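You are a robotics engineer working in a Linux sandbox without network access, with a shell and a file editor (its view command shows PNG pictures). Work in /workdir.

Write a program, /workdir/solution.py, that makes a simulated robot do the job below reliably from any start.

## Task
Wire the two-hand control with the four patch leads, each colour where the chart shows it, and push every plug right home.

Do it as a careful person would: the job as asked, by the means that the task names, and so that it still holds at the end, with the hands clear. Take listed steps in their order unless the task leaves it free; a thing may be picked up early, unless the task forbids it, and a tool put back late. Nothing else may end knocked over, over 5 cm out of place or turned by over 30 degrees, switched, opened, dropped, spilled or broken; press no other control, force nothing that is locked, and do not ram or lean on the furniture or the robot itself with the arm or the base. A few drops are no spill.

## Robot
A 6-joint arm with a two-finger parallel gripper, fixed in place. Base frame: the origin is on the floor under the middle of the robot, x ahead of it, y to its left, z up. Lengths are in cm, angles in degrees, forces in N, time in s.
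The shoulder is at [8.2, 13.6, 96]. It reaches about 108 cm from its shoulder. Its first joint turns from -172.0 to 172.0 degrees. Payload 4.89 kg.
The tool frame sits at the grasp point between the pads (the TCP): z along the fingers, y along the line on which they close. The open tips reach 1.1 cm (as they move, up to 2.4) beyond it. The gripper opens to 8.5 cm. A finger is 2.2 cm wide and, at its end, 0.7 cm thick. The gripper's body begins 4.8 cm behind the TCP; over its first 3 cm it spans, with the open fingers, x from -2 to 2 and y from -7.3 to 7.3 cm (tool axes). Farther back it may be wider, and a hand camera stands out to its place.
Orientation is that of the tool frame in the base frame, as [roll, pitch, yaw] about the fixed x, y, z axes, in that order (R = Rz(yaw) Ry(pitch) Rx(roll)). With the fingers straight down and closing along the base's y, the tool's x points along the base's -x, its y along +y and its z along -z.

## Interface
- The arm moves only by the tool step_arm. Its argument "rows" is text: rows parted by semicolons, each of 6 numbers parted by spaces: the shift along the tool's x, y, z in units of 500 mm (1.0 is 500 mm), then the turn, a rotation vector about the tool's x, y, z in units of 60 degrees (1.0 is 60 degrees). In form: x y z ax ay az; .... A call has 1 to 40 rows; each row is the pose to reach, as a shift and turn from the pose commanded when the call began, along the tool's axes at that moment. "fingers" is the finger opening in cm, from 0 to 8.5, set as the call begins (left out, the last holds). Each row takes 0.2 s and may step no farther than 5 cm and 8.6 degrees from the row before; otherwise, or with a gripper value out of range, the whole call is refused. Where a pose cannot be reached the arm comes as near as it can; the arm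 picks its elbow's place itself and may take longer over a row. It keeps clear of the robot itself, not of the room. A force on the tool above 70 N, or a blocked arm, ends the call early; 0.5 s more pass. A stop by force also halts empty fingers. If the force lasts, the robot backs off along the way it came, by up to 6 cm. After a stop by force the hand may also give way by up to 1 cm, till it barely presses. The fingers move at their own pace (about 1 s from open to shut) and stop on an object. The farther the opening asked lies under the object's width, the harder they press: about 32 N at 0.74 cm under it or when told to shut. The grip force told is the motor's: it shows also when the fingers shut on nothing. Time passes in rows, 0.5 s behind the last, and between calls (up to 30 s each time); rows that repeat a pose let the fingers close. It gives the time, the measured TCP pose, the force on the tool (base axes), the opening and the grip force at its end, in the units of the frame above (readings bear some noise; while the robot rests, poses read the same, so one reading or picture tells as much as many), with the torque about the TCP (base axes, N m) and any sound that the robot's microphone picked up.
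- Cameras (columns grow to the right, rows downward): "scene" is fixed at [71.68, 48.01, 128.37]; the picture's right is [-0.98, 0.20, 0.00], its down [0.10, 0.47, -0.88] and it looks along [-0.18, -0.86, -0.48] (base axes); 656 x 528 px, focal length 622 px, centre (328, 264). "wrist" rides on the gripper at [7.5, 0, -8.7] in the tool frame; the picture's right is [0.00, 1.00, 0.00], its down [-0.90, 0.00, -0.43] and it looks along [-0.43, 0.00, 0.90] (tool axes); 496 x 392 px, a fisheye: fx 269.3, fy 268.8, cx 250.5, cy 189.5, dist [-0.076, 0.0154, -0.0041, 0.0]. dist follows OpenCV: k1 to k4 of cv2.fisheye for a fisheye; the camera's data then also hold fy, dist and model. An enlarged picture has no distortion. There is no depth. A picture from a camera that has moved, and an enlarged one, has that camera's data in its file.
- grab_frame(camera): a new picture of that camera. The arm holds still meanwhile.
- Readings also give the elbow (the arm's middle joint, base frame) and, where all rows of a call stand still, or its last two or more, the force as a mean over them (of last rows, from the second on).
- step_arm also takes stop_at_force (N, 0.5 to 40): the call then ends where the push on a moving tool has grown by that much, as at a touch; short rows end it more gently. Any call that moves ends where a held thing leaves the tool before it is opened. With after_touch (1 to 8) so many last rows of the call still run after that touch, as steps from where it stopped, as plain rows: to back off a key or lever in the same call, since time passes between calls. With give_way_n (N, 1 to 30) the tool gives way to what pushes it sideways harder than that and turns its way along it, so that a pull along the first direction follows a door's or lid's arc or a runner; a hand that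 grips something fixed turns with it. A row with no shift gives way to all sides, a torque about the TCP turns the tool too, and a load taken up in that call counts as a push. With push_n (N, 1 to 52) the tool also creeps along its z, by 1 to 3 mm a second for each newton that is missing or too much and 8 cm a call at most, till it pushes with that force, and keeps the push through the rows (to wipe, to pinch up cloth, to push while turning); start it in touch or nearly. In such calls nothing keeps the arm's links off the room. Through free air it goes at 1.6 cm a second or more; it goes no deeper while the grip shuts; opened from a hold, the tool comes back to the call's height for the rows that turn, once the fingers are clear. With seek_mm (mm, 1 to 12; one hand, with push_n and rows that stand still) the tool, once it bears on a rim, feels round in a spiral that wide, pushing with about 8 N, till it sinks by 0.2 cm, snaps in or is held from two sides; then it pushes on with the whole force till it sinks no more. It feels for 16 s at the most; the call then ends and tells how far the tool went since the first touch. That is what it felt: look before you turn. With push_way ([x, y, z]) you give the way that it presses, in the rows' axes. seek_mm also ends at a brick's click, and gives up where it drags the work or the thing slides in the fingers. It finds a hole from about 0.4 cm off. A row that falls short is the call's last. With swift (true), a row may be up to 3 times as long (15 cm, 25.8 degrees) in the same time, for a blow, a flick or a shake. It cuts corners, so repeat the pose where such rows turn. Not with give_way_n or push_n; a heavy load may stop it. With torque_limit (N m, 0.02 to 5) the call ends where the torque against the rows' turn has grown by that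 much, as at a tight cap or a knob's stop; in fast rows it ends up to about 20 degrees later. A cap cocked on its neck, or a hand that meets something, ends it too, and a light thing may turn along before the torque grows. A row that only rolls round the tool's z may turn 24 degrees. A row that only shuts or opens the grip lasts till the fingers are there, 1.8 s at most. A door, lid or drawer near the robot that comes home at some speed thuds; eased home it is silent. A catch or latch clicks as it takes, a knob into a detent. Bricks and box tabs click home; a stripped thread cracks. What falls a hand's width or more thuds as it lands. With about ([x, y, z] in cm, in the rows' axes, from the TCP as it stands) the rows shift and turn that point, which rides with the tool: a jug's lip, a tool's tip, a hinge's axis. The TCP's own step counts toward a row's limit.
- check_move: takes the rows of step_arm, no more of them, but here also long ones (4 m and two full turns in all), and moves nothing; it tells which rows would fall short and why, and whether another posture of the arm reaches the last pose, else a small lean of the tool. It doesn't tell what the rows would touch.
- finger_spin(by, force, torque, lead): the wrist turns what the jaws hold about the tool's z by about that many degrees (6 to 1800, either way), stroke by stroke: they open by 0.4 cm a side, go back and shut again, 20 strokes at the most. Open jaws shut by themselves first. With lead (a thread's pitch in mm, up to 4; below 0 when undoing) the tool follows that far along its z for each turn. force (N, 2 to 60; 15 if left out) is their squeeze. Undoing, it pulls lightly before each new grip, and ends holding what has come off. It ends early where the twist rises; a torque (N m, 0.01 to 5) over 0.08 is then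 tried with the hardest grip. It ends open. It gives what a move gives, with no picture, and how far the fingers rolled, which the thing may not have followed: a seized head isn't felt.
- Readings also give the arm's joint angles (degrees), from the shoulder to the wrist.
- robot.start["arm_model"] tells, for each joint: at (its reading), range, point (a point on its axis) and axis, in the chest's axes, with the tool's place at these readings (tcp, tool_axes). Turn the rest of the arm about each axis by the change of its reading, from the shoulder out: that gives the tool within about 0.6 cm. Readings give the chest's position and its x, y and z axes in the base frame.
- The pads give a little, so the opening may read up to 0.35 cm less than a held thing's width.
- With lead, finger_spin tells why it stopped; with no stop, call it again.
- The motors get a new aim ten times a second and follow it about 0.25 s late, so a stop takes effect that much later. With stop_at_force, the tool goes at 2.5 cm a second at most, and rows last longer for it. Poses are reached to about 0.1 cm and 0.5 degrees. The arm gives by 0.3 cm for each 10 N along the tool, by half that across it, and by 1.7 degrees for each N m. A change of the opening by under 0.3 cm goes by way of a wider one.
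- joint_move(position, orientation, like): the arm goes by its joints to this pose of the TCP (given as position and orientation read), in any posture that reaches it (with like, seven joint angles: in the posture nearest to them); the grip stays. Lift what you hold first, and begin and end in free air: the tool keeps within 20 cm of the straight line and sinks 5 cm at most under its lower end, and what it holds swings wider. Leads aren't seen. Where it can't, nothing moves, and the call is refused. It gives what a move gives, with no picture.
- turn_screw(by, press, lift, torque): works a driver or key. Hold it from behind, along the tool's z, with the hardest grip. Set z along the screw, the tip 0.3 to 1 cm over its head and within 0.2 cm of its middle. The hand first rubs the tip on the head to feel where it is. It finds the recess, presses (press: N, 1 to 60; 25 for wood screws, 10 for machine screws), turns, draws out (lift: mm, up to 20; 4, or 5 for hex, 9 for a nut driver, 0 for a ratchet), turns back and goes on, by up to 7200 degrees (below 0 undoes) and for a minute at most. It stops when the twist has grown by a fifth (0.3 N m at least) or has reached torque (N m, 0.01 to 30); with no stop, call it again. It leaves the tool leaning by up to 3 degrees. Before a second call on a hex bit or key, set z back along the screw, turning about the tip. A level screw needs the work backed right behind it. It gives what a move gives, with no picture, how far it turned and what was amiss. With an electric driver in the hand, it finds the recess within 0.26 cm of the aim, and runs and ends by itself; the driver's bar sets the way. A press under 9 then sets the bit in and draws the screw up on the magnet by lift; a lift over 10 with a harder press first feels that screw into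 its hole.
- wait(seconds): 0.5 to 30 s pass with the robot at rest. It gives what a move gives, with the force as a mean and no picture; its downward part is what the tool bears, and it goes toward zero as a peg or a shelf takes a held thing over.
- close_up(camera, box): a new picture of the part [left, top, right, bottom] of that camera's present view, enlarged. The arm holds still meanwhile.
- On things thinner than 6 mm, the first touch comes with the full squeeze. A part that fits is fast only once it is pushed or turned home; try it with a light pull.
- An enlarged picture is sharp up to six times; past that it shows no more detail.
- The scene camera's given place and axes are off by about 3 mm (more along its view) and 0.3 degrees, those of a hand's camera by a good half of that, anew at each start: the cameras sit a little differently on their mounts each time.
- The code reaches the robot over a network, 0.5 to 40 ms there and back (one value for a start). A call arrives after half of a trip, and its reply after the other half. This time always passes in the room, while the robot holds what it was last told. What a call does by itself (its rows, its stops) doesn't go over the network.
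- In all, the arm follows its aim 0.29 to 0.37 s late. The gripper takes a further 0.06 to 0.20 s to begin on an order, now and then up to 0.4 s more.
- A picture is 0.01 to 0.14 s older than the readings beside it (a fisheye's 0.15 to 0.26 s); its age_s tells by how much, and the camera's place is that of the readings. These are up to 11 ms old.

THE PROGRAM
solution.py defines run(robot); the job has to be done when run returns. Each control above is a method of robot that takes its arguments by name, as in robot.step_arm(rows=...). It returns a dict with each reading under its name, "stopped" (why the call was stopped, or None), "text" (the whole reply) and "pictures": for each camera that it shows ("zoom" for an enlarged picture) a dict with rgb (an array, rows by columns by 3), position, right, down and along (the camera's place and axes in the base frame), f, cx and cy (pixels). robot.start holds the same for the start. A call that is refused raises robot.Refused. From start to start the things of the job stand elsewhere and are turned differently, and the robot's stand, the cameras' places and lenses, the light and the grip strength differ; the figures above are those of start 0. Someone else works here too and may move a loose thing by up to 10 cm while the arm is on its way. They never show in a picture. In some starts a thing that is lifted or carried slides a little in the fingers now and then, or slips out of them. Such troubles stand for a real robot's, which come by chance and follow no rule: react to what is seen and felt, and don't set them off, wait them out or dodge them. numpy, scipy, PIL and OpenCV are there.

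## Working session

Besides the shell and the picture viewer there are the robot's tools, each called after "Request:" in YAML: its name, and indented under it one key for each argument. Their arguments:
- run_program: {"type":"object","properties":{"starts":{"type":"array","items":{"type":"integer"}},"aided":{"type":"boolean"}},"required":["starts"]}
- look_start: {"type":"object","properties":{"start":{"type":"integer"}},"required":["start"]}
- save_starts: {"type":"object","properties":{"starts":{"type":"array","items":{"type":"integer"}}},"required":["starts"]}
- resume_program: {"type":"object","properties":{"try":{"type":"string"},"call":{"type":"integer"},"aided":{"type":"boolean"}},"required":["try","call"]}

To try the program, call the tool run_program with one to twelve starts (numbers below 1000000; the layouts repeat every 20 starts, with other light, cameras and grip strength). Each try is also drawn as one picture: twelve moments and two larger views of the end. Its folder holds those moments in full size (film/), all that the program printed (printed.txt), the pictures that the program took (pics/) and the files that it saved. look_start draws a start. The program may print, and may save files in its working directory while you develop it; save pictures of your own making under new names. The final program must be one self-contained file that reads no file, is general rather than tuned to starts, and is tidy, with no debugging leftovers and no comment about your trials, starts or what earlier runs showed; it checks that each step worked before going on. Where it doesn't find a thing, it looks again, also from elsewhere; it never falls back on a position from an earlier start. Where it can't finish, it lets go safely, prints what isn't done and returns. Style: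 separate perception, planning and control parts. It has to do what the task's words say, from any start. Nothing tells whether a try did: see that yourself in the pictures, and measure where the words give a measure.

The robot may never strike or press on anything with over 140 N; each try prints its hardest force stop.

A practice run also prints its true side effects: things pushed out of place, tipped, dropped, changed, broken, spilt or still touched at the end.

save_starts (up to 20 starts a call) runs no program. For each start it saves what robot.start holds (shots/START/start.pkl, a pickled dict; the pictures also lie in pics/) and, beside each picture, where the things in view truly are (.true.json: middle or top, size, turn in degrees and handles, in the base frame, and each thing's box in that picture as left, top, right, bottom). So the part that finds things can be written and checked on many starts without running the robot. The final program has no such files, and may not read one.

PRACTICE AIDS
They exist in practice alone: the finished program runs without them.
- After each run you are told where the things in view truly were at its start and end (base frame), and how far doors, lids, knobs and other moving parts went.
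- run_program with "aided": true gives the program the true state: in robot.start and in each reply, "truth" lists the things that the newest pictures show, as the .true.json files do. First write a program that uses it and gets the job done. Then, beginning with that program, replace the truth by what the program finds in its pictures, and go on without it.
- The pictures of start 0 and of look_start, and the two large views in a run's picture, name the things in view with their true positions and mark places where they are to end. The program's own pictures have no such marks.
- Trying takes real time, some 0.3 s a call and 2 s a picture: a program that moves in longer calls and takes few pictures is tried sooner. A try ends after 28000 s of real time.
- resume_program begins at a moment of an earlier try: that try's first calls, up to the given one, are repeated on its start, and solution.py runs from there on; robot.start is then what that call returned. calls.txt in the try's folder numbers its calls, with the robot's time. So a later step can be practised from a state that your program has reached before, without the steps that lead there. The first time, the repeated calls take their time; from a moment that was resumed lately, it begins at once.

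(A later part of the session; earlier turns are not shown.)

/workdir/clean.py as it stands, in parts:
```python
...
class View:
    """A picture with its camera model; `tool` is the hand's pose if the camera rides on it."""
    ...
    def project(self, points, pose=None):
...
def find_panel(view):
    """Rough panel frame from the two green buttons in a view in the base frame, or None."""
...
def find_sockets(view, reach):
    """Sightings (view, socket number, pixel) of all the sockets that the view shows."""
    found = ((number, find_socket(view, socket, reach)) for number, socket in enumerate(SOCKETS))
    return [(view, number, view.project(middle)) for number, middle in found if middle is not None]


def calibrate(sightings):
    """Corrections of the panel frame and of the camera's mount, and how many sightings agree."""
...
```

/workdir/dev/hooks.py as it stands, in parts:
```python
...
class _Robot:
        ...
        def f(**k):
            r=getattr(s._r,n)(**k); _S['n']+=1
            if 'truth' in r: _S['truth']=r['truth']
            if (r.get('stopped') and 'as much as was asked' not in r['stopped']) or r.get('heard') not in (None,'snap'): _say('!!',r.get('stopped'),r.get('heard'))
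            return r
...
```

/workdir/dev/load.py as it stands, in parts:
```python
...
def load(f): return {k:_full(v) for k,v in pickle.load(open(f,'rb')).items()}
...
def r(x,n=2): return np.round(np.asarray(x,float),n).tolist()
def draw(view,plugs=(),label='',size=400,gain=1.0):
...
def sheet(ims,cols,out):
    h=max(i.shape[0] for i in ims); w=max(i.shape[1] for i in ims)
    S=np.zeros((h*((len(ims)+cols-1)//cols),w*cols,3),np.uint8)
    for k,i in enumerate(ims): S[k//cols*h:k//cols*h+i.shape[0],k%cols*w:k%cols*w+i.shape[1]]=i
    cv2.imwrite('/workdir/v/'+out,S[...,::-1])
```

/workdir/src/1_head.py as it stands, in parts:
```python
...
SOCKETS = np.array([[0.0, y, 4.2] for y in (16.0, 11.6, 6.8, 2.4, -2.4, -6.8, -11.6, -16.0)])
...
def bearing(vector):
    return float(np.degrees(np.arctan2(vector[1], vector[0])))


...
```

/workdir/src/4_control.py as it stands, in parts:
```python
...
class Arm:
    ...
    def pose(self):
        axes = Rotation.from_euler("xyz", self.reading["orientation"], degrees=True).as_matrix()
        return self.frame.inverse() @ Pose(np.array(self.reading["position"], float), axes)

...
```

```bash
cd /workdir; cat dev/hooks.py; grep -n -i -E "calib|seat" runs/021_start413/log.txt | cut -c1-220 | head -70
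```

```text
# ---- development hooks (not part of the final program)
import pickle as _pk, time as _tm, traceback as _tb
_S={'job':None,'n':0,'log':[]}
def _r(x,n=2): return np.round(np.asarray(x,float),n).tolist()
def _truth(colour=None):
    job=_S['job']; out=[]
    for t in _S.get('truth') or []:
        if t['name'].endswith(' plug') and (colour is None or t['name'].startswith(colour)):
            h=np.radians(t['yaw']+90); tl=np.radians(t['tilt'])
            a=np.array([np.cos(h)*np.sin(tl),np.sin(h)*np.sin(tl),-np.cos(tl)])
            out.append(Plug(t['name'].split()[0],np.array(t['centre'])+0.9*a,a).carried(job.arm.frame.inverse()))
    return out
def _desc(p):
    if p is None: return 'None'
    s=f"{p.colour} c{_r(p.at(-0.9))} h{bearing(p.axis):.0f} s{np.degrees(np.arcsin(p.axis[2])):.1f}"
    T=_truth(p.colour)
    if T:
        t=min(T,key=lambda t:np.linalg.norm(t.at(-0.9)-p.at(-0.9)))
        s+=f" ERR{_r(p.at(-0.9)-t.at(-0.9))} dh{(bearing(p.axis)-bearing(t.axis)+180)%360-180:.0f} ds{np.degrees(np.arcsin(p.axis[2])-np.arcsin(t.axis[2])):.1f}"
    return s
def _say(*a): print(f"[{_S['n']} {_S['job'].arm.reading['time_s']:.0f}s]",*a)
def _lite(o):
    if isinstance(o,View):
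        d=dict(o.__dict__); d['rgb']=cv2.imencode('.png',o.rgb.astype(np.uint8))[1]; return ('View',{k:_lite(v) for k,v in d.items()})
    if isinstance(o,(Pose,Plug,Grasp)): return (type(o).__name__,{k:_lite(v) for k,v in o.__dict__.items()})
    if isinstance(o,list): return [_lite(x) for x in o]
    if isinstance(o,set): return set(o)
    return o
def _keep(kind,**kw):
    _pk.dump({k:_lite(v) for k,v in dict(kw,truth=_truth()).items()},open(f"d{_S['n']:04d}_{kind}.pkl",'wb'))
def _wrap(owner,name,after):
    f=owner[name] if isinstance(owner,dict) else getattr(owner,name)
    def g(*a,**k):
        r=f(*a,**k); after(r,*a,**k); return r
    owner.__setitem__(name,g) if isinstance(owner,dict) else setattr(owner,name,g)
_G=globals()
_wrap(_G,'fit_plug',lambda r,*a,**k:_S.setdefault('sh',[]).append(round(r[1],2)))
def _sh():
    s=_S.pop('sh',[0]); return f'{max(s)}/{len(s)}'
_wrap(_G,'calibrate',lambda r,s:_say('calib',len(s),_r(r[0].place),'mount',_r(r[1].place),_r(IDENTITY.turn_to(r[1])),round(r[2],3),'frame',_r((_S['job'].arm.frame@r[0])(BUTTONS_MIDDLE*[1,1,0])),_r(bearing((_S['job'].arm.frame@r[0]).axes[:,0]))))
_wrap(_G,'read_chart',lambda r,v:(_keep('chart',view=v),_say('chart',r and _r(r[1].mean(0),1))))
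_wrap(_G,'measure_loose_plug',lambda r,v,g,s:(_keep('loose',views=v,guess=g,seated=s,out=r),_say('loose',_desc(r),_sh())))
_wrap(_G,'measure_held_plug',lambda r,v,h,*a,**k:(_keep('held',views=[v],guess=h,args=list(a),out=r and r.carried(v.tool)),_say('held',a[0] is not None,_desc(r and r.carried(v.tool)),_sh(),'moved',r and _r(r.tip-h.tip),'w',_S['job'].arm.reading['grip_width'])))
_wrap(_G,'measure_seated_plug',lambda r,v,c,k:(_keep('seat',views=[v],guess=Plug(c,k,X),out=r),_say('seat',_desc(r),_sh())))
_wrap(_G,'plan_grasp',lambda r,p,*a:_say('grasp',r and (round(float(r.cost),1),round(float(r.opening),1),bool(r.fit_to_insert),_r(p.carried(r.pose.inverse()).middle),_r(r.pose.axes[:,2]))))
_wrap(_G,'find_socket',lambda r,v,g,reach,**k:k and _say('socket',None if r is None else _r(r-g)))
_wrap(Job,'survey',lambda r,j,s,c:(_keep('survey',views=[j.overview],spot=s,colours=c,seated=j.workplace.seated,out=[p for _,p in r]),_say('survey',_r(s,0),' '.join(f'{p.colour}({p.middle[0]:.0f},{p.middle[1]:.0f} h{bearing(p.axis):.0f} {m:.2f})' for m,p in r))))
_wrap(Job,'press_in',lambda r,j:_say('press',r,_r(j.arm.pose(j.held.tip)),'w',j.arm.reading['grip_width'],'trail',_S['tips'][-6:]))
_wrap(Arm,'follow',lambda r,a,*x,**k:_S['job'].held and _S.setdefault('tips',[]).append(_r(a.pose(_S['job'].held.tip))+([a.reading['heard']] if a.reading.get('heard') else [])))
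_wrap(_G,'plan_lay_down',lambda r,*a:_say('laydown',r and _r(r.place,0)))
_wrap(Job,'regrip',lambda r,j,p:_say('regrip'))
_wrap(Job,'__init__',lambda r,j,robot:_S.__setitem__('job',j))
class _Robot:
    def __init__(s,r):
        s._r=r; s.start=r.start; s.Refused=r.Refused
        if '_ARM' in _G:
            s.start=dict(r.wait(seconds=0.5),arm_model=_ARM); s.start['pictures']={c:r.grab_frame(camera=c)['pictures'][c] for c in ('scene','wrist')}
        else: _pk.dump(r.start['arm_model'],open('arm.pkl','wb'))
    def __getattr__(s,n):
        def f(**k):
            r=getattr(s._r,n)(**k); _S['n']+=1
            if 'truth' in r: _S['truth']=r['truth']
            if (r.get('stopped') and 'as much as was asked' not in r['stopped']) or r.get('heard') not in (None,'snap'): _say('!!',r.get('stopped'),r.get('heard'))
            return r
        return f
_run=run
def run(robot):
    _S['n']=0; _S['truth']=None; t=_tm.time(); c=_tm.process_time()
    import io,contextlib
    buf=io.StringIO()
    with contextlib.redirect_stdout(buf):
        try: _run(_Robot(robot))
        except Exception: print(_tb.format_exc())
        _keep('end',views=[_S['job'].cameras.wrist()],out=None)
    open('log.txt','w').write(buf.getvalue())
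    print(''.join(l for l in buf.getvalue().splitlines(True) if not l.startswith(('[','The chart')))[-700:],f'real {_tm.time()-t:.0f} cpu {_tm.process_time()-c:.0f}')
_wrap(_G,'plan_draw_out',lambda r,*a:_say('!! draw out'))
1:[10 15s] calib 39 [-0.25, -0.9, -0.42] mount [-0.09, -0.09, 0.14] [0.05, 0.37, -0.24] 39 frame [71.79, -43.33, 73.86] -44.75
13:[39 68s] seat black c[-1.0, -2.44, 4.18] h0 s-0.9 ERR[-0.18, 0.13, -0.16] dh1 ds-1.9 0.98/1
16:[47 80s] seat black c[-0.99, -2.38, 4.19] h-0 s-0.6 ERR[-0.24, 0.11, -0.16] dh0 ds-0.6 0.98/1
31:[80 137s] seat black c[-1.05, -16.03, 4.19] h0 s-0.6 ERR[-0.17, 0.11, -0.16] dh0 ds-0.6 1.0/1
34:[88 149s] seat black c[-1.07, -16.01, 4.18] h-0 s-0.8 ERR[-0.18, 0.13, -0.16] dh-0 ds-0.8 1.0/1
37:[96 162s] seat black c[-1.05, -16.0, 4.18] h-0 s-0.9 ERR[-0.17, 0.14, -0.16] dh-0 ds-0.9 1.0/1
47:[124 212s] seat red c[-0.93, 6.79, 4.17] h0 s-1.3 ERR[-0.21, 0.09, -0.17] dh0 ds-2.3 1.0/1
55:[149 255s] seat red c[-0.91, 15.99, 4.18] h0 s-0.9 ERR[-0.23, 0.1, -0.16] dh0 ds-0.9 1.0/1
63:[175 317s] seat blue c[-1.01, -6.8, 4.2] h-0 s0.1 ERR[-0.16, 0.15, -0.14] dh0 ds-0.9 1.0/1
66:[183 329s] seat blue c[-1.02, -6.83, 4.2] h-0 s0.3 ERR[-0.17, 0.11, -0.14] dh0 ds0.3 1.0/1
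74:[204 376s] seat blue c[-0.96, 2.38, 4.2] h-0 s-0.3 ERR[-0.16, 0.14, -0.15] dh0 ds-0.3 1.0/1
82:[227 429s] seat yellow c[-0.93, 11.58, 4.18] h0 s-1.0 ERR[-0.16, 0.15, -0.16] dh0 ds-1.0 1.0/1
90:[253 490s] seat yellow c[-1.02, -11.59, 4.18] h-0 s-0.9 ERR[-0.15, 0.17, -0.16] dh0 ds-1.9 1.0/1
93:[261 502s] seat yellow c[-1.02, -11.62, 4.18] h-0 s-0.9 ERR[-0.16, 0.14, -0.16] dh0 ds-1.9 1.0/1
96:[269 514s] seat yellow c[-1.04, -11.6, 4.18] h-0 s-1.0 ERR[-0.24, 0.09, -0.16] dh-0 ds-1.0 1.0/1
97:[271 517s] seat red c[-0.91, 16.01, 4.18] h0 s-0.9 ERR[-0.23, 0.12, -0.16] dh0 ds-0.9 1.0/1
98:[273 519s] seat yellow c[-0.95, 11.58, 4.18] h0 s-0.9 ERR[-0.19, 0.15, -0.16] dh0 ds-0.9 1.0/1
99:[275 521s] seat red c[-0.96, 6.79, 4.18] h-0 s-0.9 ERR[-0.24, 0.09, -0.16] dh0 ds-0.9 1.0/1
100:[277 523s] seat blue c[-0.93, 2.33, 4.2] h0 s-0.1 ERR[-0.12, 0.09, -0.15] dh0 ds-0.1 1.0/1
101:[279 525s] seat black c[-1.0, -2.47, 4.19] h0 s-0.6 ERR[-0.17, 0.09, -0.16] dh0 ds-0.6 0.98/1
104:[287 537s] seat black c[-0.99, -2.39, 4.19] h0 s-0.7 ERR[-0.16, 0.18, -0.16] dh0 ds-0.7 0.98/1
105:[289 539s] seat blue c[-1.0, -6.83, 4.2] h-0 s0.1 ERR[-0.16, 0.12, -0.14] dh0 ds0.1 1.0/1
108:[297 551s] seat blue c[-1.01, -6.82, 4.2] h-0 s0.0 ERR[-0.16, 0.12, -0.14] dh0 ds0.0 1.0/1
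109:[299 553s] seat yellow c[-1.05, -11.59, 4.18] h-0 s-0.9 ERR[-0.25, 0.09, -0.16] dh-0 ds-0.9 1.0/1
112:[307 565s] seat yellow c[-1.04, -11.6, 4.18] h-0 s-0.9 ERR[-0.24, 0.09, -0.16] dh-0 ds-0.9 1.0/1
115:[315 577s] seat yellow c[-1.04, -11.62, 4.18] h-0 s-1.1 ERR[-0.17, 0.14, -0.17] dh0 ds-1.1 1.0/1
116:[317 579s] seat black c[-1.06, -16.01, 4.18] h-0 s-0.7 ERR[-0.18, 0.13, -0.16] dh0 ds-0.7 1.0/1
119:[325 592s] seat black c[-1.07, -16.01, 4.18] h-0 s-0.7 ERR[-0.18, 0.13, -0.16] dh-0 ds-0.7 1.0/1
122:[333 604s] seat black c[-1.06, -16.01, 4.18] h-0 s-0.9 ERR[-0.18, 0.13, -0.16] dh-0 ds-0.9 1.0/1
125:[341 617s] seat red c[-0.9, 15.96, 4.18] h0 s-0.9 ERR[-0.23, 0.07, -0.16] dh0 ds-0.9 1.0/1
126:[343 619s] seat yellow c[-0.94, 11.58, 4.18] h0 s-1.0 ERR[-0.17, 0.14, -0.16] dh0 ds-1.0 1.0/1
127:[345 621s] seat red c[-0.97, 6.78, 4.17] h0 s-1.2 ERR[-0.26, 0.08, -0.17] dh0 ds-1.2 1.0/1
128:[347 623s] seat blue c[-0.95, 2.38, 4.19] h0 s-0.4 ERR[-0.15, 0.14, -0.15] dh0 ds-0.4 1.0/1
129:[349 625s] seat black c[-0.98, -2.41, 4.19] h0 s-0.7 ERR[-0.15, 0.15, -0.16] dh0 ds-0.7 0.98/1
130:[351 627s] seat blue c[-1.01, -6.8, 4.2] h-0 s-0.0 ERR[-0.16, 0.15, -0.14] dh-0 ds-0.0 1.0/1
133:[359 639s] seat blue c[-1.0, -6.81, 4.2] h-0 s0.2 ERR[-0.15, 0.14, -0.14] dh-0 ds0.2 1.0/1
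134:[361 641s] seat yellow c[-1.04, -11.58, 4.18] h-0 s-0.9 ERR[-0.17, 0.18, -0.16] dh0 ds-0.9 1.0/1
137:[369 654s] seat yellow c[-1.03, -11.59, 4.18] h-0 s-0.9 ERR[-0.23, 0.1, -0.16] dh-0 ds-0.9 1.0/1
140:[377 666s] seat yellow c[-1.03, -11.61, 4.18] h-0 s-0.8 ERR[-0.17, 0.15, -0.16] dh0 ds-0.8 1.0/1
141:[379 668s] seat black c[-1.05, -15.99, 4.19] h-0 s-0.7 ERR[-0.16, 0.15, -0.16] dh-0 ds-0.7 1.0/1
144:[387 680s] seat black c[-1.07, -16.01, 4.18] h-0 s-0.9 ERR[-0.19, 0.13, -0.16] dh-0 ds-0.9 1.0/1
147:[395 692s] seat black c[-1.05, -16.03, 4.18] h-0 s-0.7 ERR[-0.17, 0.11, -0.16] dh0 ds-0.7 1.0/1
150:[403 706s] seat red c[-0.91, 15.98, 4.18] h0 s-0.9 ERR[-0.24, 0.09, -0.16] dh0 ds-0.9 1.0/1
151:[405 708s] seat yellow c[-0.94, 11.58, 4.18] h0 s-0.8 ERR[-0.18, 0.14, -0.16] dh0 ds-0.8 1.0/1
152:[407 710s] seat red c[-0.93, 6.8, 4.18] h0 s-0.9 ERR[-0.21, 0.11, -0.16] dh0 ds-0.9 1.0/1
153:[409 712s] seat blue c[-0.98, 2.39, 4.19] h0 s-0.4 ERR[-0.17, 0.14, -0.15] dh0 ds-0.4 1.0/1
154:[411 714s] seat black c[-1.01, -2.39, 4.19] h0 s-0.7 ERR[-0.18, 0.18, -0.16] dh0 ds-0.7 0.98/1
157:[419 726s] seat black c[-1.01, -2.41, 4.19] h-0 s-0.7 ERR[-0.25, 0.08, -0.16] dh0 ds-0.7 0.98/1
158:[421 728s] seat blue c[-1.01, -6.78, 4.2] h-0 s0.1 ERR[-0.17, 0.16, -0.14] dh-0 ds0.1 1.0/1
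161:[429 740s] seat blue c[-0.98, -6.81, 4.2] h-0 s0.0 ERR[-0.14, 0.14, -0.14] dh-0 ds0.0 1.0/1
162:[431 742s] seat yellow c[-1.04, -11.6, 4.19] h-0 s-0.7 ERR[-0.18, 0.16, -0.16] dh0 ds-0.7 1.0/1
165:[439 754s] seat yellow c[-1.04, -11.57, 4.18] h-0 s-0.9 ERR[-0.18, 0.18, -0.16] dh-0 ds-0.9 1.0/1
168:[447 766s] seat yellow c[-1.03, -11.59, 4.18] h-0 s-0.8 ERR[-0.16, 0.17, -0.16] dh0 ds-0.8 1.0/1
169:[449 768s] seat black c[-1.06, -15.99, 4.19] h-0 s-0.5 ERR[-0.17, 0.15, -0.15] dh-0 ds-0.5 1.0/1
172:[457 781s] seat black c[-1.05, -16.02, 4.19] h-0 s-0.5 ERR[-0.16, 0.12, -0.15] dh0 ds-0.5 1.0/1
175:[465 793s] seat black c[-1.08, -16.0, 4.18] h-0 s-0.7 ERR[-0.19, 0.14, -0.16] dh-0 ds-0.7 1.0/1
```

```bash
cd /workdir; grep -h "press" runs/021_start413/log.txt | cut -c1-260 | head -24; echo; for d in runs/020_* runs/021_*; do echo $d $(grep -c "press True" $d/log.txt) $(grep "press True" $d/log.txt | grep -c snap) $(grep -c regrip $d/log.txt) $(grep calib $d/log.txt | cut -d' ' -f4- ); done; ls runs/021_start413 | head -20
```

```text
[35 63s] press True [1.75, -2.37, 4.1] w 1.29 trail [[-3.44, -2.42, 4.21], [-1.36, -2.38, 4.06], [-0.78, -2.31, 4.2], [-0.48, -2.43, 4.07], [1.75, -2.37, 4.11, 'snap'], [1.75, -2.37, 4.1]]
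[43 75s] press True [1.7, -2.43, 4.13] w 1.29 trail [[-1.36, -2.38, 4.06], [-0.78, -2.31, 4.2], [-0.48, -2.43, 4.07], [1.75, -2.37, 4.11, 'snap'], [1.75, -2.37, 4.1], [1.7, -2.43, 4.13]]
[63 112s] press False [0.06, -15.92, 4.03] w 1.3 trail [[1.7, -2.43, 4.13], [-3.42, -16.05, 3.99], [-1.37, -15.95, 4.14], [-0.8, -16.0, 4.13], [-0.46, -15.92, 4.1], [0.06, -15.92, 4.03]]
[69 120s] press False [-0.01, -15.98, 4.09] w 1.3 trail [[0.06, -15.92, 4.03], [-3.3, -15.91, 4.08], [-1.39, -15.98, 4.08], [-0.8, -16.01, 4.14], [-0.41, -15.91, 4.12], [-0.01, -15.98, 4.09]]
[76 132s] press True [1.72, -16.04, 3.99] w 1.3 trail [[-3.27, -15.93, 4.08], [-1.45, -16.04, 4.09], [-0.86, -16.04, 4.06], [-0.3, -16.07, 4.1], [1.71, -16.04, 4.01, 'snap'], [1.72, -16.04, 3.99]]
[84 144s] press True [1.67, -16.03, 4.12] w 1.27 trail [[-1.45, -16.04, 4.09], [-0.86, -16.04, 4.06], [-0.3, -16.07, 4.1], [1.71, -16.04, 4.01, 'snap'], [1.72, -16.04, 3.99], [1.67, -16.03, 4.12]]
[92 157s] press True [1.65, -16.05, 4.12] w 1.23 trail [[-0.86, -16.04, 4.06], [-0.3, -16.07, 4.1], [1.71, -16.04, 4.01, 'snap'], [1.72, -16.04, 3.99], [1.67, -16.03, 4.12], [1.65, -16.05, 4.12]]
[100 169s] press True [1.66, -16.03, 4.13] w 1.27 trail [[-0.3, -16.07, 4.1], [1.71, -16.04, 4.01, 'snap'], [1.72, -16.04, 3.99], [1.67, -16.03, 4.12], [1.65, -16.05, 4.12], [1.66, -16.03, 4.13]]
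[120 207s] press True [1.81, 6.76, 4.08] w 1.31 trail [[-3.37, 6.78, 4.08], [-1.41, 6.82, 4.2], [-0.82, 6.82, 4.18], [-0.41, 6.77, 4.06], [1.81, 6.75, 4.09, 'snap'], [1.81, 6.76, 4.08]]
[145 250s] press True [1.87, 15.99, 4.13] w 1.3 trail [[-3.33, 16.03, 4.18], [-1.48, 16.0, 4.2], [-0.72, 16.07, 4.2], [-0.45, 15.96, 4.17], [1.87, 15.98, 4.14, 'snap'], [1.87, 15.99, 4.13]]
[171 312s] press True [1.71, -6.84, 4.15] w 1.25 trail [[-1.38, -6.82, 4.14], [-0.9, -6.83, 4.09], [-0.33, -6.81, 4.17], [1.46, -6.86, 4.17], [1.7, -6.83, 4.15, 'snap'], [1.71, -6.84, 4.15]]
[179 324s] press True [1.69, -6.81, 4.2] w 1.24 trail [[-0.9, -6.83, 4.09], [-0.33, -6.81, 4.17], [1.46, -6.86, 4.17], [1.7, -6.83, 4.15, 'snap'], [1.71, -6.84, 4.15], [1.69, -6.81, 4.2]]
[200 372s] press True [1.8, 2.38, 4.16] w 1.24 trail [[-3.44, 2.36, 4.06], [-1.36, 2.44, 4.2], [-0.85, 2.44, 4.08], [-0.35, 2.32, 4.17], [1.79, 2.38, 4.17, 'snap'], [1.8, 2.38, 4.16]]
[223 425s] press True [1.83, 11.6, 4.12] w 1.29 trail [[-3.41, 11.56, 4.24], [-1.44, 11.69, 4.15], [-0.77, 11.53, 4.19], [-0.42, 11.63, 4.17], [1.82, 11.61, 4.12, 'snap'], [1.83, 11.6, 4.12]]
[249 484s] press True [1.67, -11.62, 4.1] w 1.3 trail [[-1.45, -11.57, 4.09], [-0.77, -11.67, 4.12], [-0.32, -11.54, 4.12], [1.42, -11.63, 4.18], [1.65, -11.63, 4.15, 'snap'], [1.67, -11.62, 4.1]]
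[257 497s] press True [1.7, -11.6, 4.13] w 1.31 trail [[-0.77, -11.67, 4.12], [-0.32, -11.54, 4.12], [1.42, -11.63, 4.18], [1.65, -11.63, 4.15, 'snap'], [1.67, -11.62, 4.1], [1.7, -11.6, 4.13]]
[265 509s] press True [1.68, -11.64, 4.13] w 1.26 trail [[-0.32, -11.54, 4.12], [1.42, -11.63, 4.18], [1.65, -11.63, 4.15, 'snap'], [1.67, -11.62, 4.1], [1.7, -11.6, 4.13], [1.68, -11.64, 4.13]]
[283 532s] press True [1.71, -2.48, 4.15] w 1.25 trail [[1.42, -11.63, 4.18], [1.65, -11.63, 4.15, 'snap'], [1.67, -11.62, 4.1], [1.7, -11.6, 4.13], [1.68, -11.64, 4.13], [1.71, -2.48, 4.15]]
[293 546s] press True [1.7, -6.84, 4.2] w 1.21 trail [[1.65, -11.63, 4.15, 'snap'], [1.67, -11.62, 4.1], [1.7, -11.6, 4.13], [1.68, -11.64, 4.13], [1.71, -2.48, 4.15], [1.7, -6.84, 4.2]]
[303 560s] press True [1.65, -11.62, 4.13] w 1.28 trail [[1.67, -11.62, 4.1], [1.7, -11.6, 4.13], [1.68, -11.64, 4.13], [1.71, -2.48, 4.15], [1.7, -6.84, 4.2], [1.65, -11.62, 4.13]]
[311 573s] press True [1.67, -11.65, 4.12] w 1.27 trail [[1.7, -11.6, 4.13], [1.68, -11.64, 4.13], [1.71, -2.48, 4.15], [1.7, -6.84, 4.2], [1.65, -11.62, 4.13], [1.67, -11.65, 4.12]]
[321 587s] press True [1.64, -16.04, 4.13] w 1.27 trail [[1.68, -11.64, 4.13], [1.71, -2.48, 4.15], [1.7, -6.84, 4.2], [1.65, -11.62, 4.13], [1.67, -11.65, 4.12], [1.64, -16.04, 4.13]]
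[329 599s] press True [1.64, -16.04, 4.14] w 1.27 trail [[1.71, -2.48, 4.15], [1.7, -6.84, 4.2], [1.65, -11.62, 4.13], [1.67, -11.65, 4.12], [1.64, -16.04, 4.13], [1.64, -16.04, 4.14]]
[337 611s] press True [1.64, -16.04, 4.13] w 1.28 trail [[1.7, -6.84, 4.2], [1.65, -11.62, 4.13], [1.67, -11.65, 4.12], [1.64, -16.04, 4.13], [1.64, -16.04, 4.14], [1.64, -16.04, 4.13]]

runs/020_start20 8 8 0 39 [-0.33, 0.57, 0.31] mount [0.02, 0.05, -0.11] [0.0, -0.18, 0.21] 39 frame [64.74, -43.39, 73.98] -44.97
runs/020_start21 8 8 0 39 [-0.6, 0.51, 0.32] mount [-0.11, -0.06, -0.13] [0.02, -0.13, -0.18] 39 frame [61.29, -32.93, 73.92] -44.87
runs/020_start22 8 8 0 38 [-0.38, -0.17, 0.48] mount [0.16, -0.04, -0.01] [0.28, -0.16, 0.0] 38 frame [54.19, -32.82, 73.96] -44.98
runs/020_start25 8 8 0 38 [-0.02, 0.09, -0.32] mount [0.03, 0.02, 0.11] [0.13, 0.19, 0.0] 38 frame [61.01, -32.91, 73.98] -44.91
runs/020_start26 8 8 0 38 [-0.64, 0.13, 0.29] mount [-0.02, -0.0, -0.34] [-0.01, 0.13, -0.15] 38 frame [57.6, -43.39, 73.89] -44.97
runs/020_start27 8 8 0 38 [1.0, -0.8, -0.96] mount [-0.04, 0.1, -0.13] [-0.17, -0.1, 0.13] 36 frame [68.15, -39.88, 73.88] -45.03
runs/020_start29 9 9 1 39 [-0.6, 1.25, 0.33] mount [0.18, -0.08, 0.11] [0.22, 0.04, -0.09] 39 frame [54.2, -39.95, 73.94] -45.02
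runs/020_start30 8 8 0 39 [0.5, 0.33, -0.43] mount [0.05, -0.15, 0.22] [-0.09, 0.02, 0.18] 39 frame [43.61, -43.53, 73.9] -45.08
runs/020_start31 8 8 0 39 [-0.02, -0.14, 0.1] mount [-0.04, -0.11, -0.1] [0.18, -0.0, 0.01] 39 frame [64.6, -43.41, 73.97] -45.01
runs/020_start32 8 8 0 38 [-0.3, 0.28, 0.54] mount [0.01, 0.1, 0.03] [0.13, -0.15, 0.05] 37 frame [47.15, -46.83, 73.86] -45.06
runs/020_start36 8 8 0 38 [0.7, -0.88, 0.03] mount [0.04, 0.06, 0.21] [0.14, 0.03, 0.12] 38 frame [57.58, -43.43, 73.93] -44.97
runs/020_start39 8 8 0 40 [-0.05, -0.22, -0.92] mount [-0.25, -0.04, 0.03] [0.03, 0.18, -0.02] 40 frame [61.15, -47.22, 73.91] -44.98
runs/021_start1009 8 8 0 18 [1.31, -0.7, 0.07] mount [0.05, 0.02, -0.2] [-0.22, -0.11, -0.01] 18 frame [54.01, -40.09, 74.15] -44.77
runs/021_start103 8 8 0 38 [0.34, -0.44, 0.39] mount [-0.01, 0.07, -0.15] [0.09, -0.31, 0.05] 38 frame [61.16, -47.09, 73.94] -45.1
runs/021_start1116 8 8 0 38 [-0.38, 0.29, 0.9] mount [0.02, 0.11, -0.01] [0.17, -0.13, 0.09] 38 frame [57.61, -43.36, 73.99] -44.92
runs/021_start1202 8 8 0 29 [0.81, -0.04, 0.67] mount [-0.11, 0.02, -0.07] [0.02, 0.11, -0.12] 29 frame [54.15, -32.93, 73.96] -44.9
runs/021_start204 8 8 0 39 [0.23, 0.28, 0.43] mount [-0.2, -0.12, -0.04] [0.1, 0.11, 0.13] 39 frame [46.92, -39.88, 73.92] -44.97
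runs/021_start308 8 8 0 40 [0.29, 0.05, -0.59] mount [0.02, -0.17, -0.61] [-0.02, 0.01, 0.01] 40 frame [54.21, -46.91, 73.88] -44.98
runs/021_start413 35 17 27 39 [-0.25, -0.9, -0.42] mount [-0.09, -0.09, 0.14] [0.05, 0.37, -0.24] 39 frame [71.79, -43.33, 73.86] -44.75
runs/021_start514 8 8 0 38 [0.57, -0.41, -0.45] mount [-0.08, -0.21, 0.1] [-0.06, 0.14, 0.06] 38 frame [57.46, -36.49, 73.96] -44.95
runs/021_start615 8 8 0 39 [0.63, -0.29, -0.16] mount [-0.06, 0.1, 0.0] [-0.14, 0.45, -0.13] 39 frame [57.52, -43.62, 73.95] -45.06
runs/021_start717 8 8 0 36 [-1.31, 0.04, 0.41] mount [-0.01, -0.03, -0.39] [-0.0, -0.01, 0.04] 36 frame [61.2, -54.07, 73.93] -45.1
runs/021_start818 8 8 0 38 [-0.24, -0.02, 0.31] mount [-0.1, 0.05, 0.16] [0.07, -0.22, 0.28] 38 frame [54.12, -40.09, 73.96] -45.09
runs/021_start907 8 8 0 24 [-1.02, 0.19, 0.29] mount [0.16, 0.11, -0.05] [0.05, 0.02, -0.11] 24 frame [68.3, -39.86, 73.96] -44.81
arm.pkl
calls.txt
d0012_chart.pkl
d0014_survey.pkl
d0016_survey.pkl
d0018_survey.pkl
d0023_loose.pkl
d0028_held.pkl
d0030_held.pkl
d0039_seat.pkl
d0047_seat.pkl
d0049_survey.pkl
d0053_loose.pkl
d0057_held.pkl
d0059_held.pkl
d0065_held.pkl
d0071_held.pkl
d0080_seat.pkl
d0088_seat.pkl
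d0096_seat.pkl
```

```bash
cd /workdir; cat dev/load.py; cat dev/t11.py; cat dev/sum.py; ls data | tail -30
```

```text
import sys,glob,pickle,cv2,numpy as np
sys.path.insert(0,'/workdir'); sys.path.insert(0,'/workdir/dev')
import clean as C
from clean import *
def _full(o):
    if isinstance(o,tuple) and len(o)==2 and isinstance(o[0],str) and isinstance(o[1],dict):
        cls=getattr(C,o[0]); x=cls.__new__(cls); x.__dict__.update({k:_full(v) for k,v in o[1].items()})
        if o[0]=='View': x.rgb=cv2.imdecode(x.rgb,1).astype(np.float32)
        return x
    if isinstance(o,list): return [_full(v) for v in o]
    return o
def load(f): return {k:_full(v) for k,v in pickle.load(open(f,'rb')).items()}
def files(kind,pat='*'): return sorted(glob.glob(f'/workdir/data/{pat}/d*_{kind}.pkl'))
def short(f): return f.split('/')[-2].replace('_start',':')+'/'+f.split('/')[-1][1:5]
def r(x,n=2): return np.round(np.asarray(x,float),n).tolist()
def draw(view,plugs=(),label='',size=400,gain=1.0):
    im=np.clip(view.rgb*gain,0,255).astype(np.uint8).copy(); s=size/im.shape[1]
    im=cv2.resize(im,None,fx=s,fy=s,interpolation=cv2.INTER_AREA if s<1 else cv2.INTER_LINEAR)
    for p,col in zip(plugs,[(0,255,0),(255,0,255),(0,255,255),(255,255,255)]*3):
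        if p is None: continue
        for q in list(view.project(plug_outline(p,view.pose.place)[0]))+[view.project(p.tip)]:
            cv2.circle(im,tuple(int(round(v)) for v in (q+.5)*s-.5),1,col,-1)
    cv2.putText(im,label,(2,12),0,0.42,(255,255,255),1)
    return im
def sheet(ims,cols,out):
    h=max(i.shape[0] for i in ims); w=max(i.shape[1] for i in ims)
    S=np.zeros((h*((len(ims)+cols-1)//cols),w*cols,3),np.uint8)
    for k,i in enumerate(ims): S[k//cols*h:k//cols*h+i.shape[0],k%cols*w:k%cols*w+i.shape[1]]=i
    cv2.imwrite('/workdir/v/'+out,S[...,::-1])
from load import *
ims=[]
for n in sys.argv[2:]:
    run,c=n.split('/'); f=glob.glob(f"/workdir/data/{run.replace(':','_start')}/d{int(c):04d}_*.pkl")[0]; d=load(f)
    out=d['out'] if isinstance(d['out'],list) else [d['out']]
    out=[o[1] if isinstance(o,(tuple,list)) else o for o in out]
    for v in d['views']: ims.append(draw(v,out if v.fisheye is None else [],n,size=496 if v.fisheye is not None else 400,gain=1.25))
sheet(ims,3,sys.argv[1])
import sys,glob,re,shutil,os
for d in sorted(glob.glob(f'/workdir/runs/{sys.argv[1]}*'),key=lambda d:int(d.split('start')[-1])):
    o='/workdir/data/'+os.path.basename(d); os.makedirs(o,exist_ok=True)
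    for f in glob.glob(d+'/*.pkl')+[d+'/log.txt']: shutil.copy(f,o)
    L=open(d+'/log.txt').read().splitlines()
    n=lambda k:sum(k in l for l in L)
    print('==',os.path.basename(d),'surveys',n('] survey'),'loose',n('] loose'),'miss',n('press False'),'regrip',n('regrip'),'lay',n('laydown'))
    for l in L:
        show=False
        if not l.startswith('[') and not l.startswith(('The chart','All eight')): show=True
        if '!!' in l or 'None' in l and 'socket' not in l or 'laydown' in l or 'regrip' in l: show=True
        if 'press False' in l: show=True; l=l[:l.index('trail')]+l[-46:]
        m=re.search(r'grasp \(([\d.]+)',l)
        if m and float(m[1])>3: show=True
        m=re.search(r' ([\d.]+)/(\d+)',l)
        if m and float(m[1])<0.75: show=True
        m=re.search(r'ds(-?[\d.]+)',l)
        if m and abs(float(m[1]))>3.5: show=True
        m=re.search(r'moved \[(.*?)\]',l)
        if m and max(abs(float(x)) for x in m[1].split(','))>0.22: show=True
        if show: print('  ',l[:150])
018_start18
018_start19
018_start3
018_start4
018_start7
018_start8
020_start20
020_start21
020_start22
020_start25
020_start26
020_start27
020_start29
020_start30
020_start31
020_start32
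020_start36
020_start39
021_start1009
021_start103
021_start1116
021_start1202
021_start204
021_start308
021_start413
021_start514
021_start615
021_start717
021_start818
021_start907
```

```bash
cd /workdir/dev; python3 t11.py out.png 021:413/80 021:413/149 021:413/175 021:413/57 021:413/59 021:413/65; ls ../runs/021_start1009/pics | head -20; sed -n 1,14p ../runs/021_start1009/calls.txt | cut -c1-200
```

```text
000_scene.json
000_scene.png
000_wrist.json
000_wrist.png
002_zoom.json
002_zoom.png
005_zoom.json
005_zoom.png
007_zoom.json
007_zoom.png
010_zoom.json
010_zoom.png
012_zoom.json
012_zoom.png
015_wrist.json
015_wrist.png
017_wrist.json
017_wrist.png
020_wrist.json
020_wrist.png
1 3.7 s step_arm
2 3.7 s close_up
3 6.3 s step_arm
4 6.3 s close_up
5 9.2 s step_arm
6 9.2 s close_up
7 11.4 s step_arm
8 11.4 s close_up
9 14.2 s step_arm
10 14.2 s close_up
11 17.4 s step_arm
12 17.4 s grab_frame
13 20.6 s step_arm
14 20.6 s grab_frame
```

View /workdir/v/out.png

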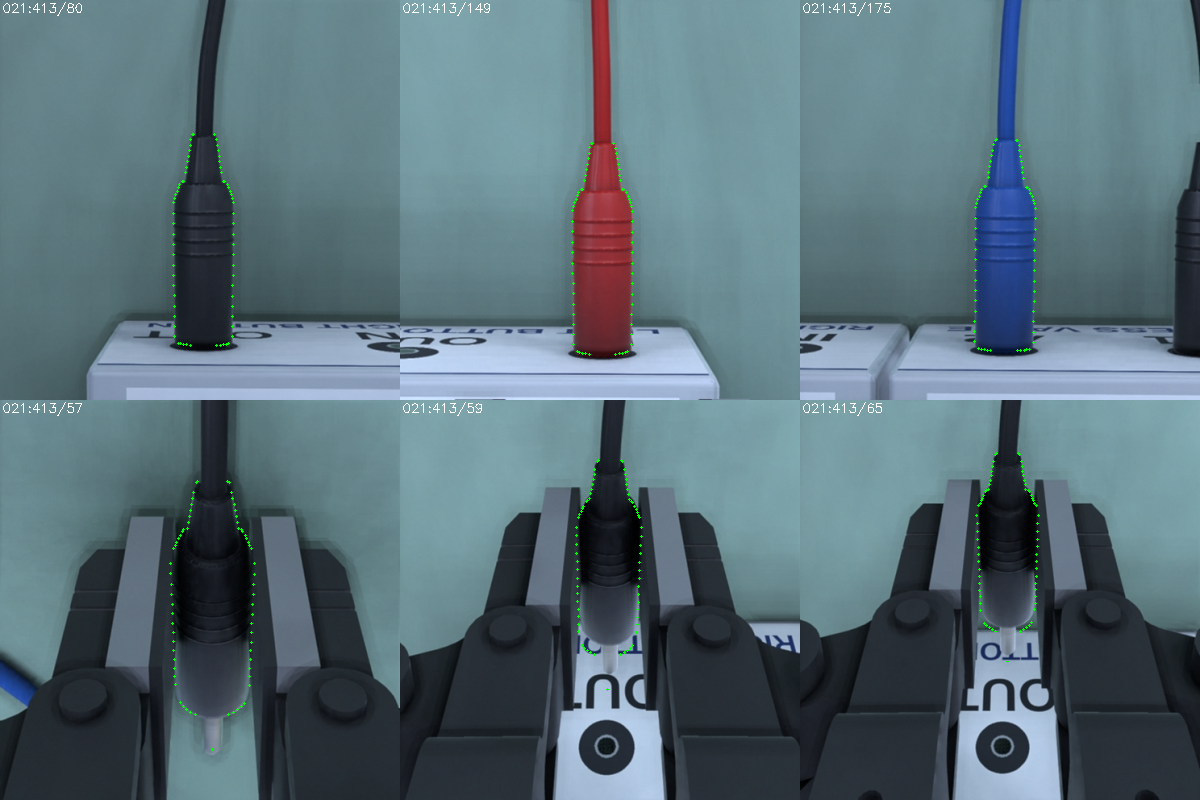

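```bash
cd /workdir/dev; cat > t40.py <<'E'
from load import *
import json,re
from PIL import Image
def pic(f):
    d=json.load(open(f[:-4]+'.json')); d['rgb']=np.array(Image.open(f).convert('RGB')); return d
def calib_views(run):
    fs=sorted(glob.glob(f'/workdir/runs/{run}/pics/*_zoom.png'))[:5]
    fr=None
    for n in ('scene','wrist'):
        fr=fr or find_panel(View(pic(f'/workdir/runs/{run}/pics/000_{n}.png')))
    return fr,[View(pic(f),fr) for f in fs]
if __name__=='__main__':
    print(json.load(open('/workdir/runs/021_start413/pics/002_zoom.json')))
    ims=[]
    for run in ['021_start413','021_start1009','021_start907']:
        fr,vs=calib_views(run)
        S=[]
        for v in vs:
            s=find_sockets(v,2.0); S+=s
            im=draw(v,[],run+f' {len(s)}',size=380)
            for _,n,p in s: cv2.circle(im,tuple(int(x) for x in p*380/v.rgb.shape[1]),2,(0,255,0),-1)
            ims.append(im)
        c,m,n=calibrate(S)
        print(run,len(S),n,r(bearing((fr@c).axes[:,0])))
        for v in vs:
            print('  ',[(k,r((v.project(c(SOCKETS[k]),v.pose@m)-p)/v.focal*np.linalg.norm(SOCKETS[k]-v.pose.place))) for w,k,p in S if w is v])
    sheet(ims,5,'out.png')
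E
python3 t40.py
```

```text
{'position': [53.77, -24.15, 97.49], 'right': [0.7047, 0.7095, -0.0043], 'down': [0.445, -0.4374, 0.7814], 'along': [0.5525, -0.5525, -0.624], 'f': 271.4, 'cx': 249.0, 'cy': 272.8, 'age_s': 0.231}
021_start413 39 39 -44.75
   [(0, [0.01, 0.02]), (1, [-0.01, 0.01]), (2, [-0.0, 0.01]), (3, [-0.01, 0.0]), (4, [-0.01, 0.0]), (5, [-0.01, -0.0]), (6, [-0.0, -0.0]), (7, [-0.0, -0.01])]
   [(0, [0.04, -0.0]), (1, [0.02, 0.0]), (2, [0.02, -0.0]), (3, [0.01, -0.0]), (4, [0.01, -0.01]), (5, [0.0, -0.01]), (6, [0.0, -0.01]), (7, [-0.0, -0.02])]
   [(0, [-0.01, -0.0]), (1, [-0.01, 0.0]), (2, [0.0, 0.01]), (3, [-0.01, 0.01]), (4, [0.0, 0.01]), (5, [-0.0, 0.01]), (6, [0.0, 0.02])]
   [(0, [-0.01, -0.02]), (1, [-0.01, -0.02]), (2, [-0.0, -0.01]), (3, [-0.01, -0.01]), (4, [-0.0, -0.01]), (5, [-0.01, -0.01]), (6, [-0.01, -0.0]), (7, [-0.02, -0.0])]
   [(0, [0.02, 0.01]), (1, [0.01, 0.01]), (2, [0.01, 0.0]), (3, [0.0, 0.0]), (4, [0.01, 0.0]), (5, [0.0, 0.0]), (6, [0.01, 0.0]), (7, [0.01, 0.0])]
021_start1009 18 18 -44.77
   [(0, [0.02, 0.01]), (1, [-0.0, 0.01]), (2, [-0.01, 0.01]), (3, [-0.02, 0.0]), (4, [-0.01, 0.0]), (5, [-0.02, 0.01]), (6, [-0.01, 0.0]), (7, [-0.01, 0.0])]
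   [(0, [-0.0, -0.01]), (1, [-0.01, -0.0]), (2, [0.01, -0.01]), (3, [0.01, -0.01]), (4, [0.03, -0.01])]
   []
   []
   [(3, [0.0, -0.01]), (4, [0.01, -0.01]), (5, [0.0, -0.01]), (6, [0.01, 0.0]), (7, [0.01, 0.01])]
021_start907 24 24 -44.81
   [(0, [0.01, 0.0]), (1, [0.0, 0.0]), (2, [0.0, 0.0]), (3, [-0.0, 0.0]), (4, [0.0, 0.0]), (5, [-0.01, 0.01]), (6, [0.0, 0.01]), (7, [-0.01, 0.01])]
   [(0, [-0.0, -0.0]), (1, [-0.01, 0.0]), (2, [0.0, -0.0]), (3, [-0.0, 0.0]), (4, [0.0, -0.0]), (5, [-0.0, -0.0]), (6, [0.0, -0.0]), (7, [-0.0, -0.0])]
   []
   []
   [(0, [0.0, -0.0]), (1, [-0.0, -0.0]), (2, [-0.0, -0.0]), (3, [-0.01, -0.0]), (4, [0.0, -0.0]), (5, [-0.0, -0.01]), (6, [0.01, -0.0]), (7, [0.01, -0.0])]
```

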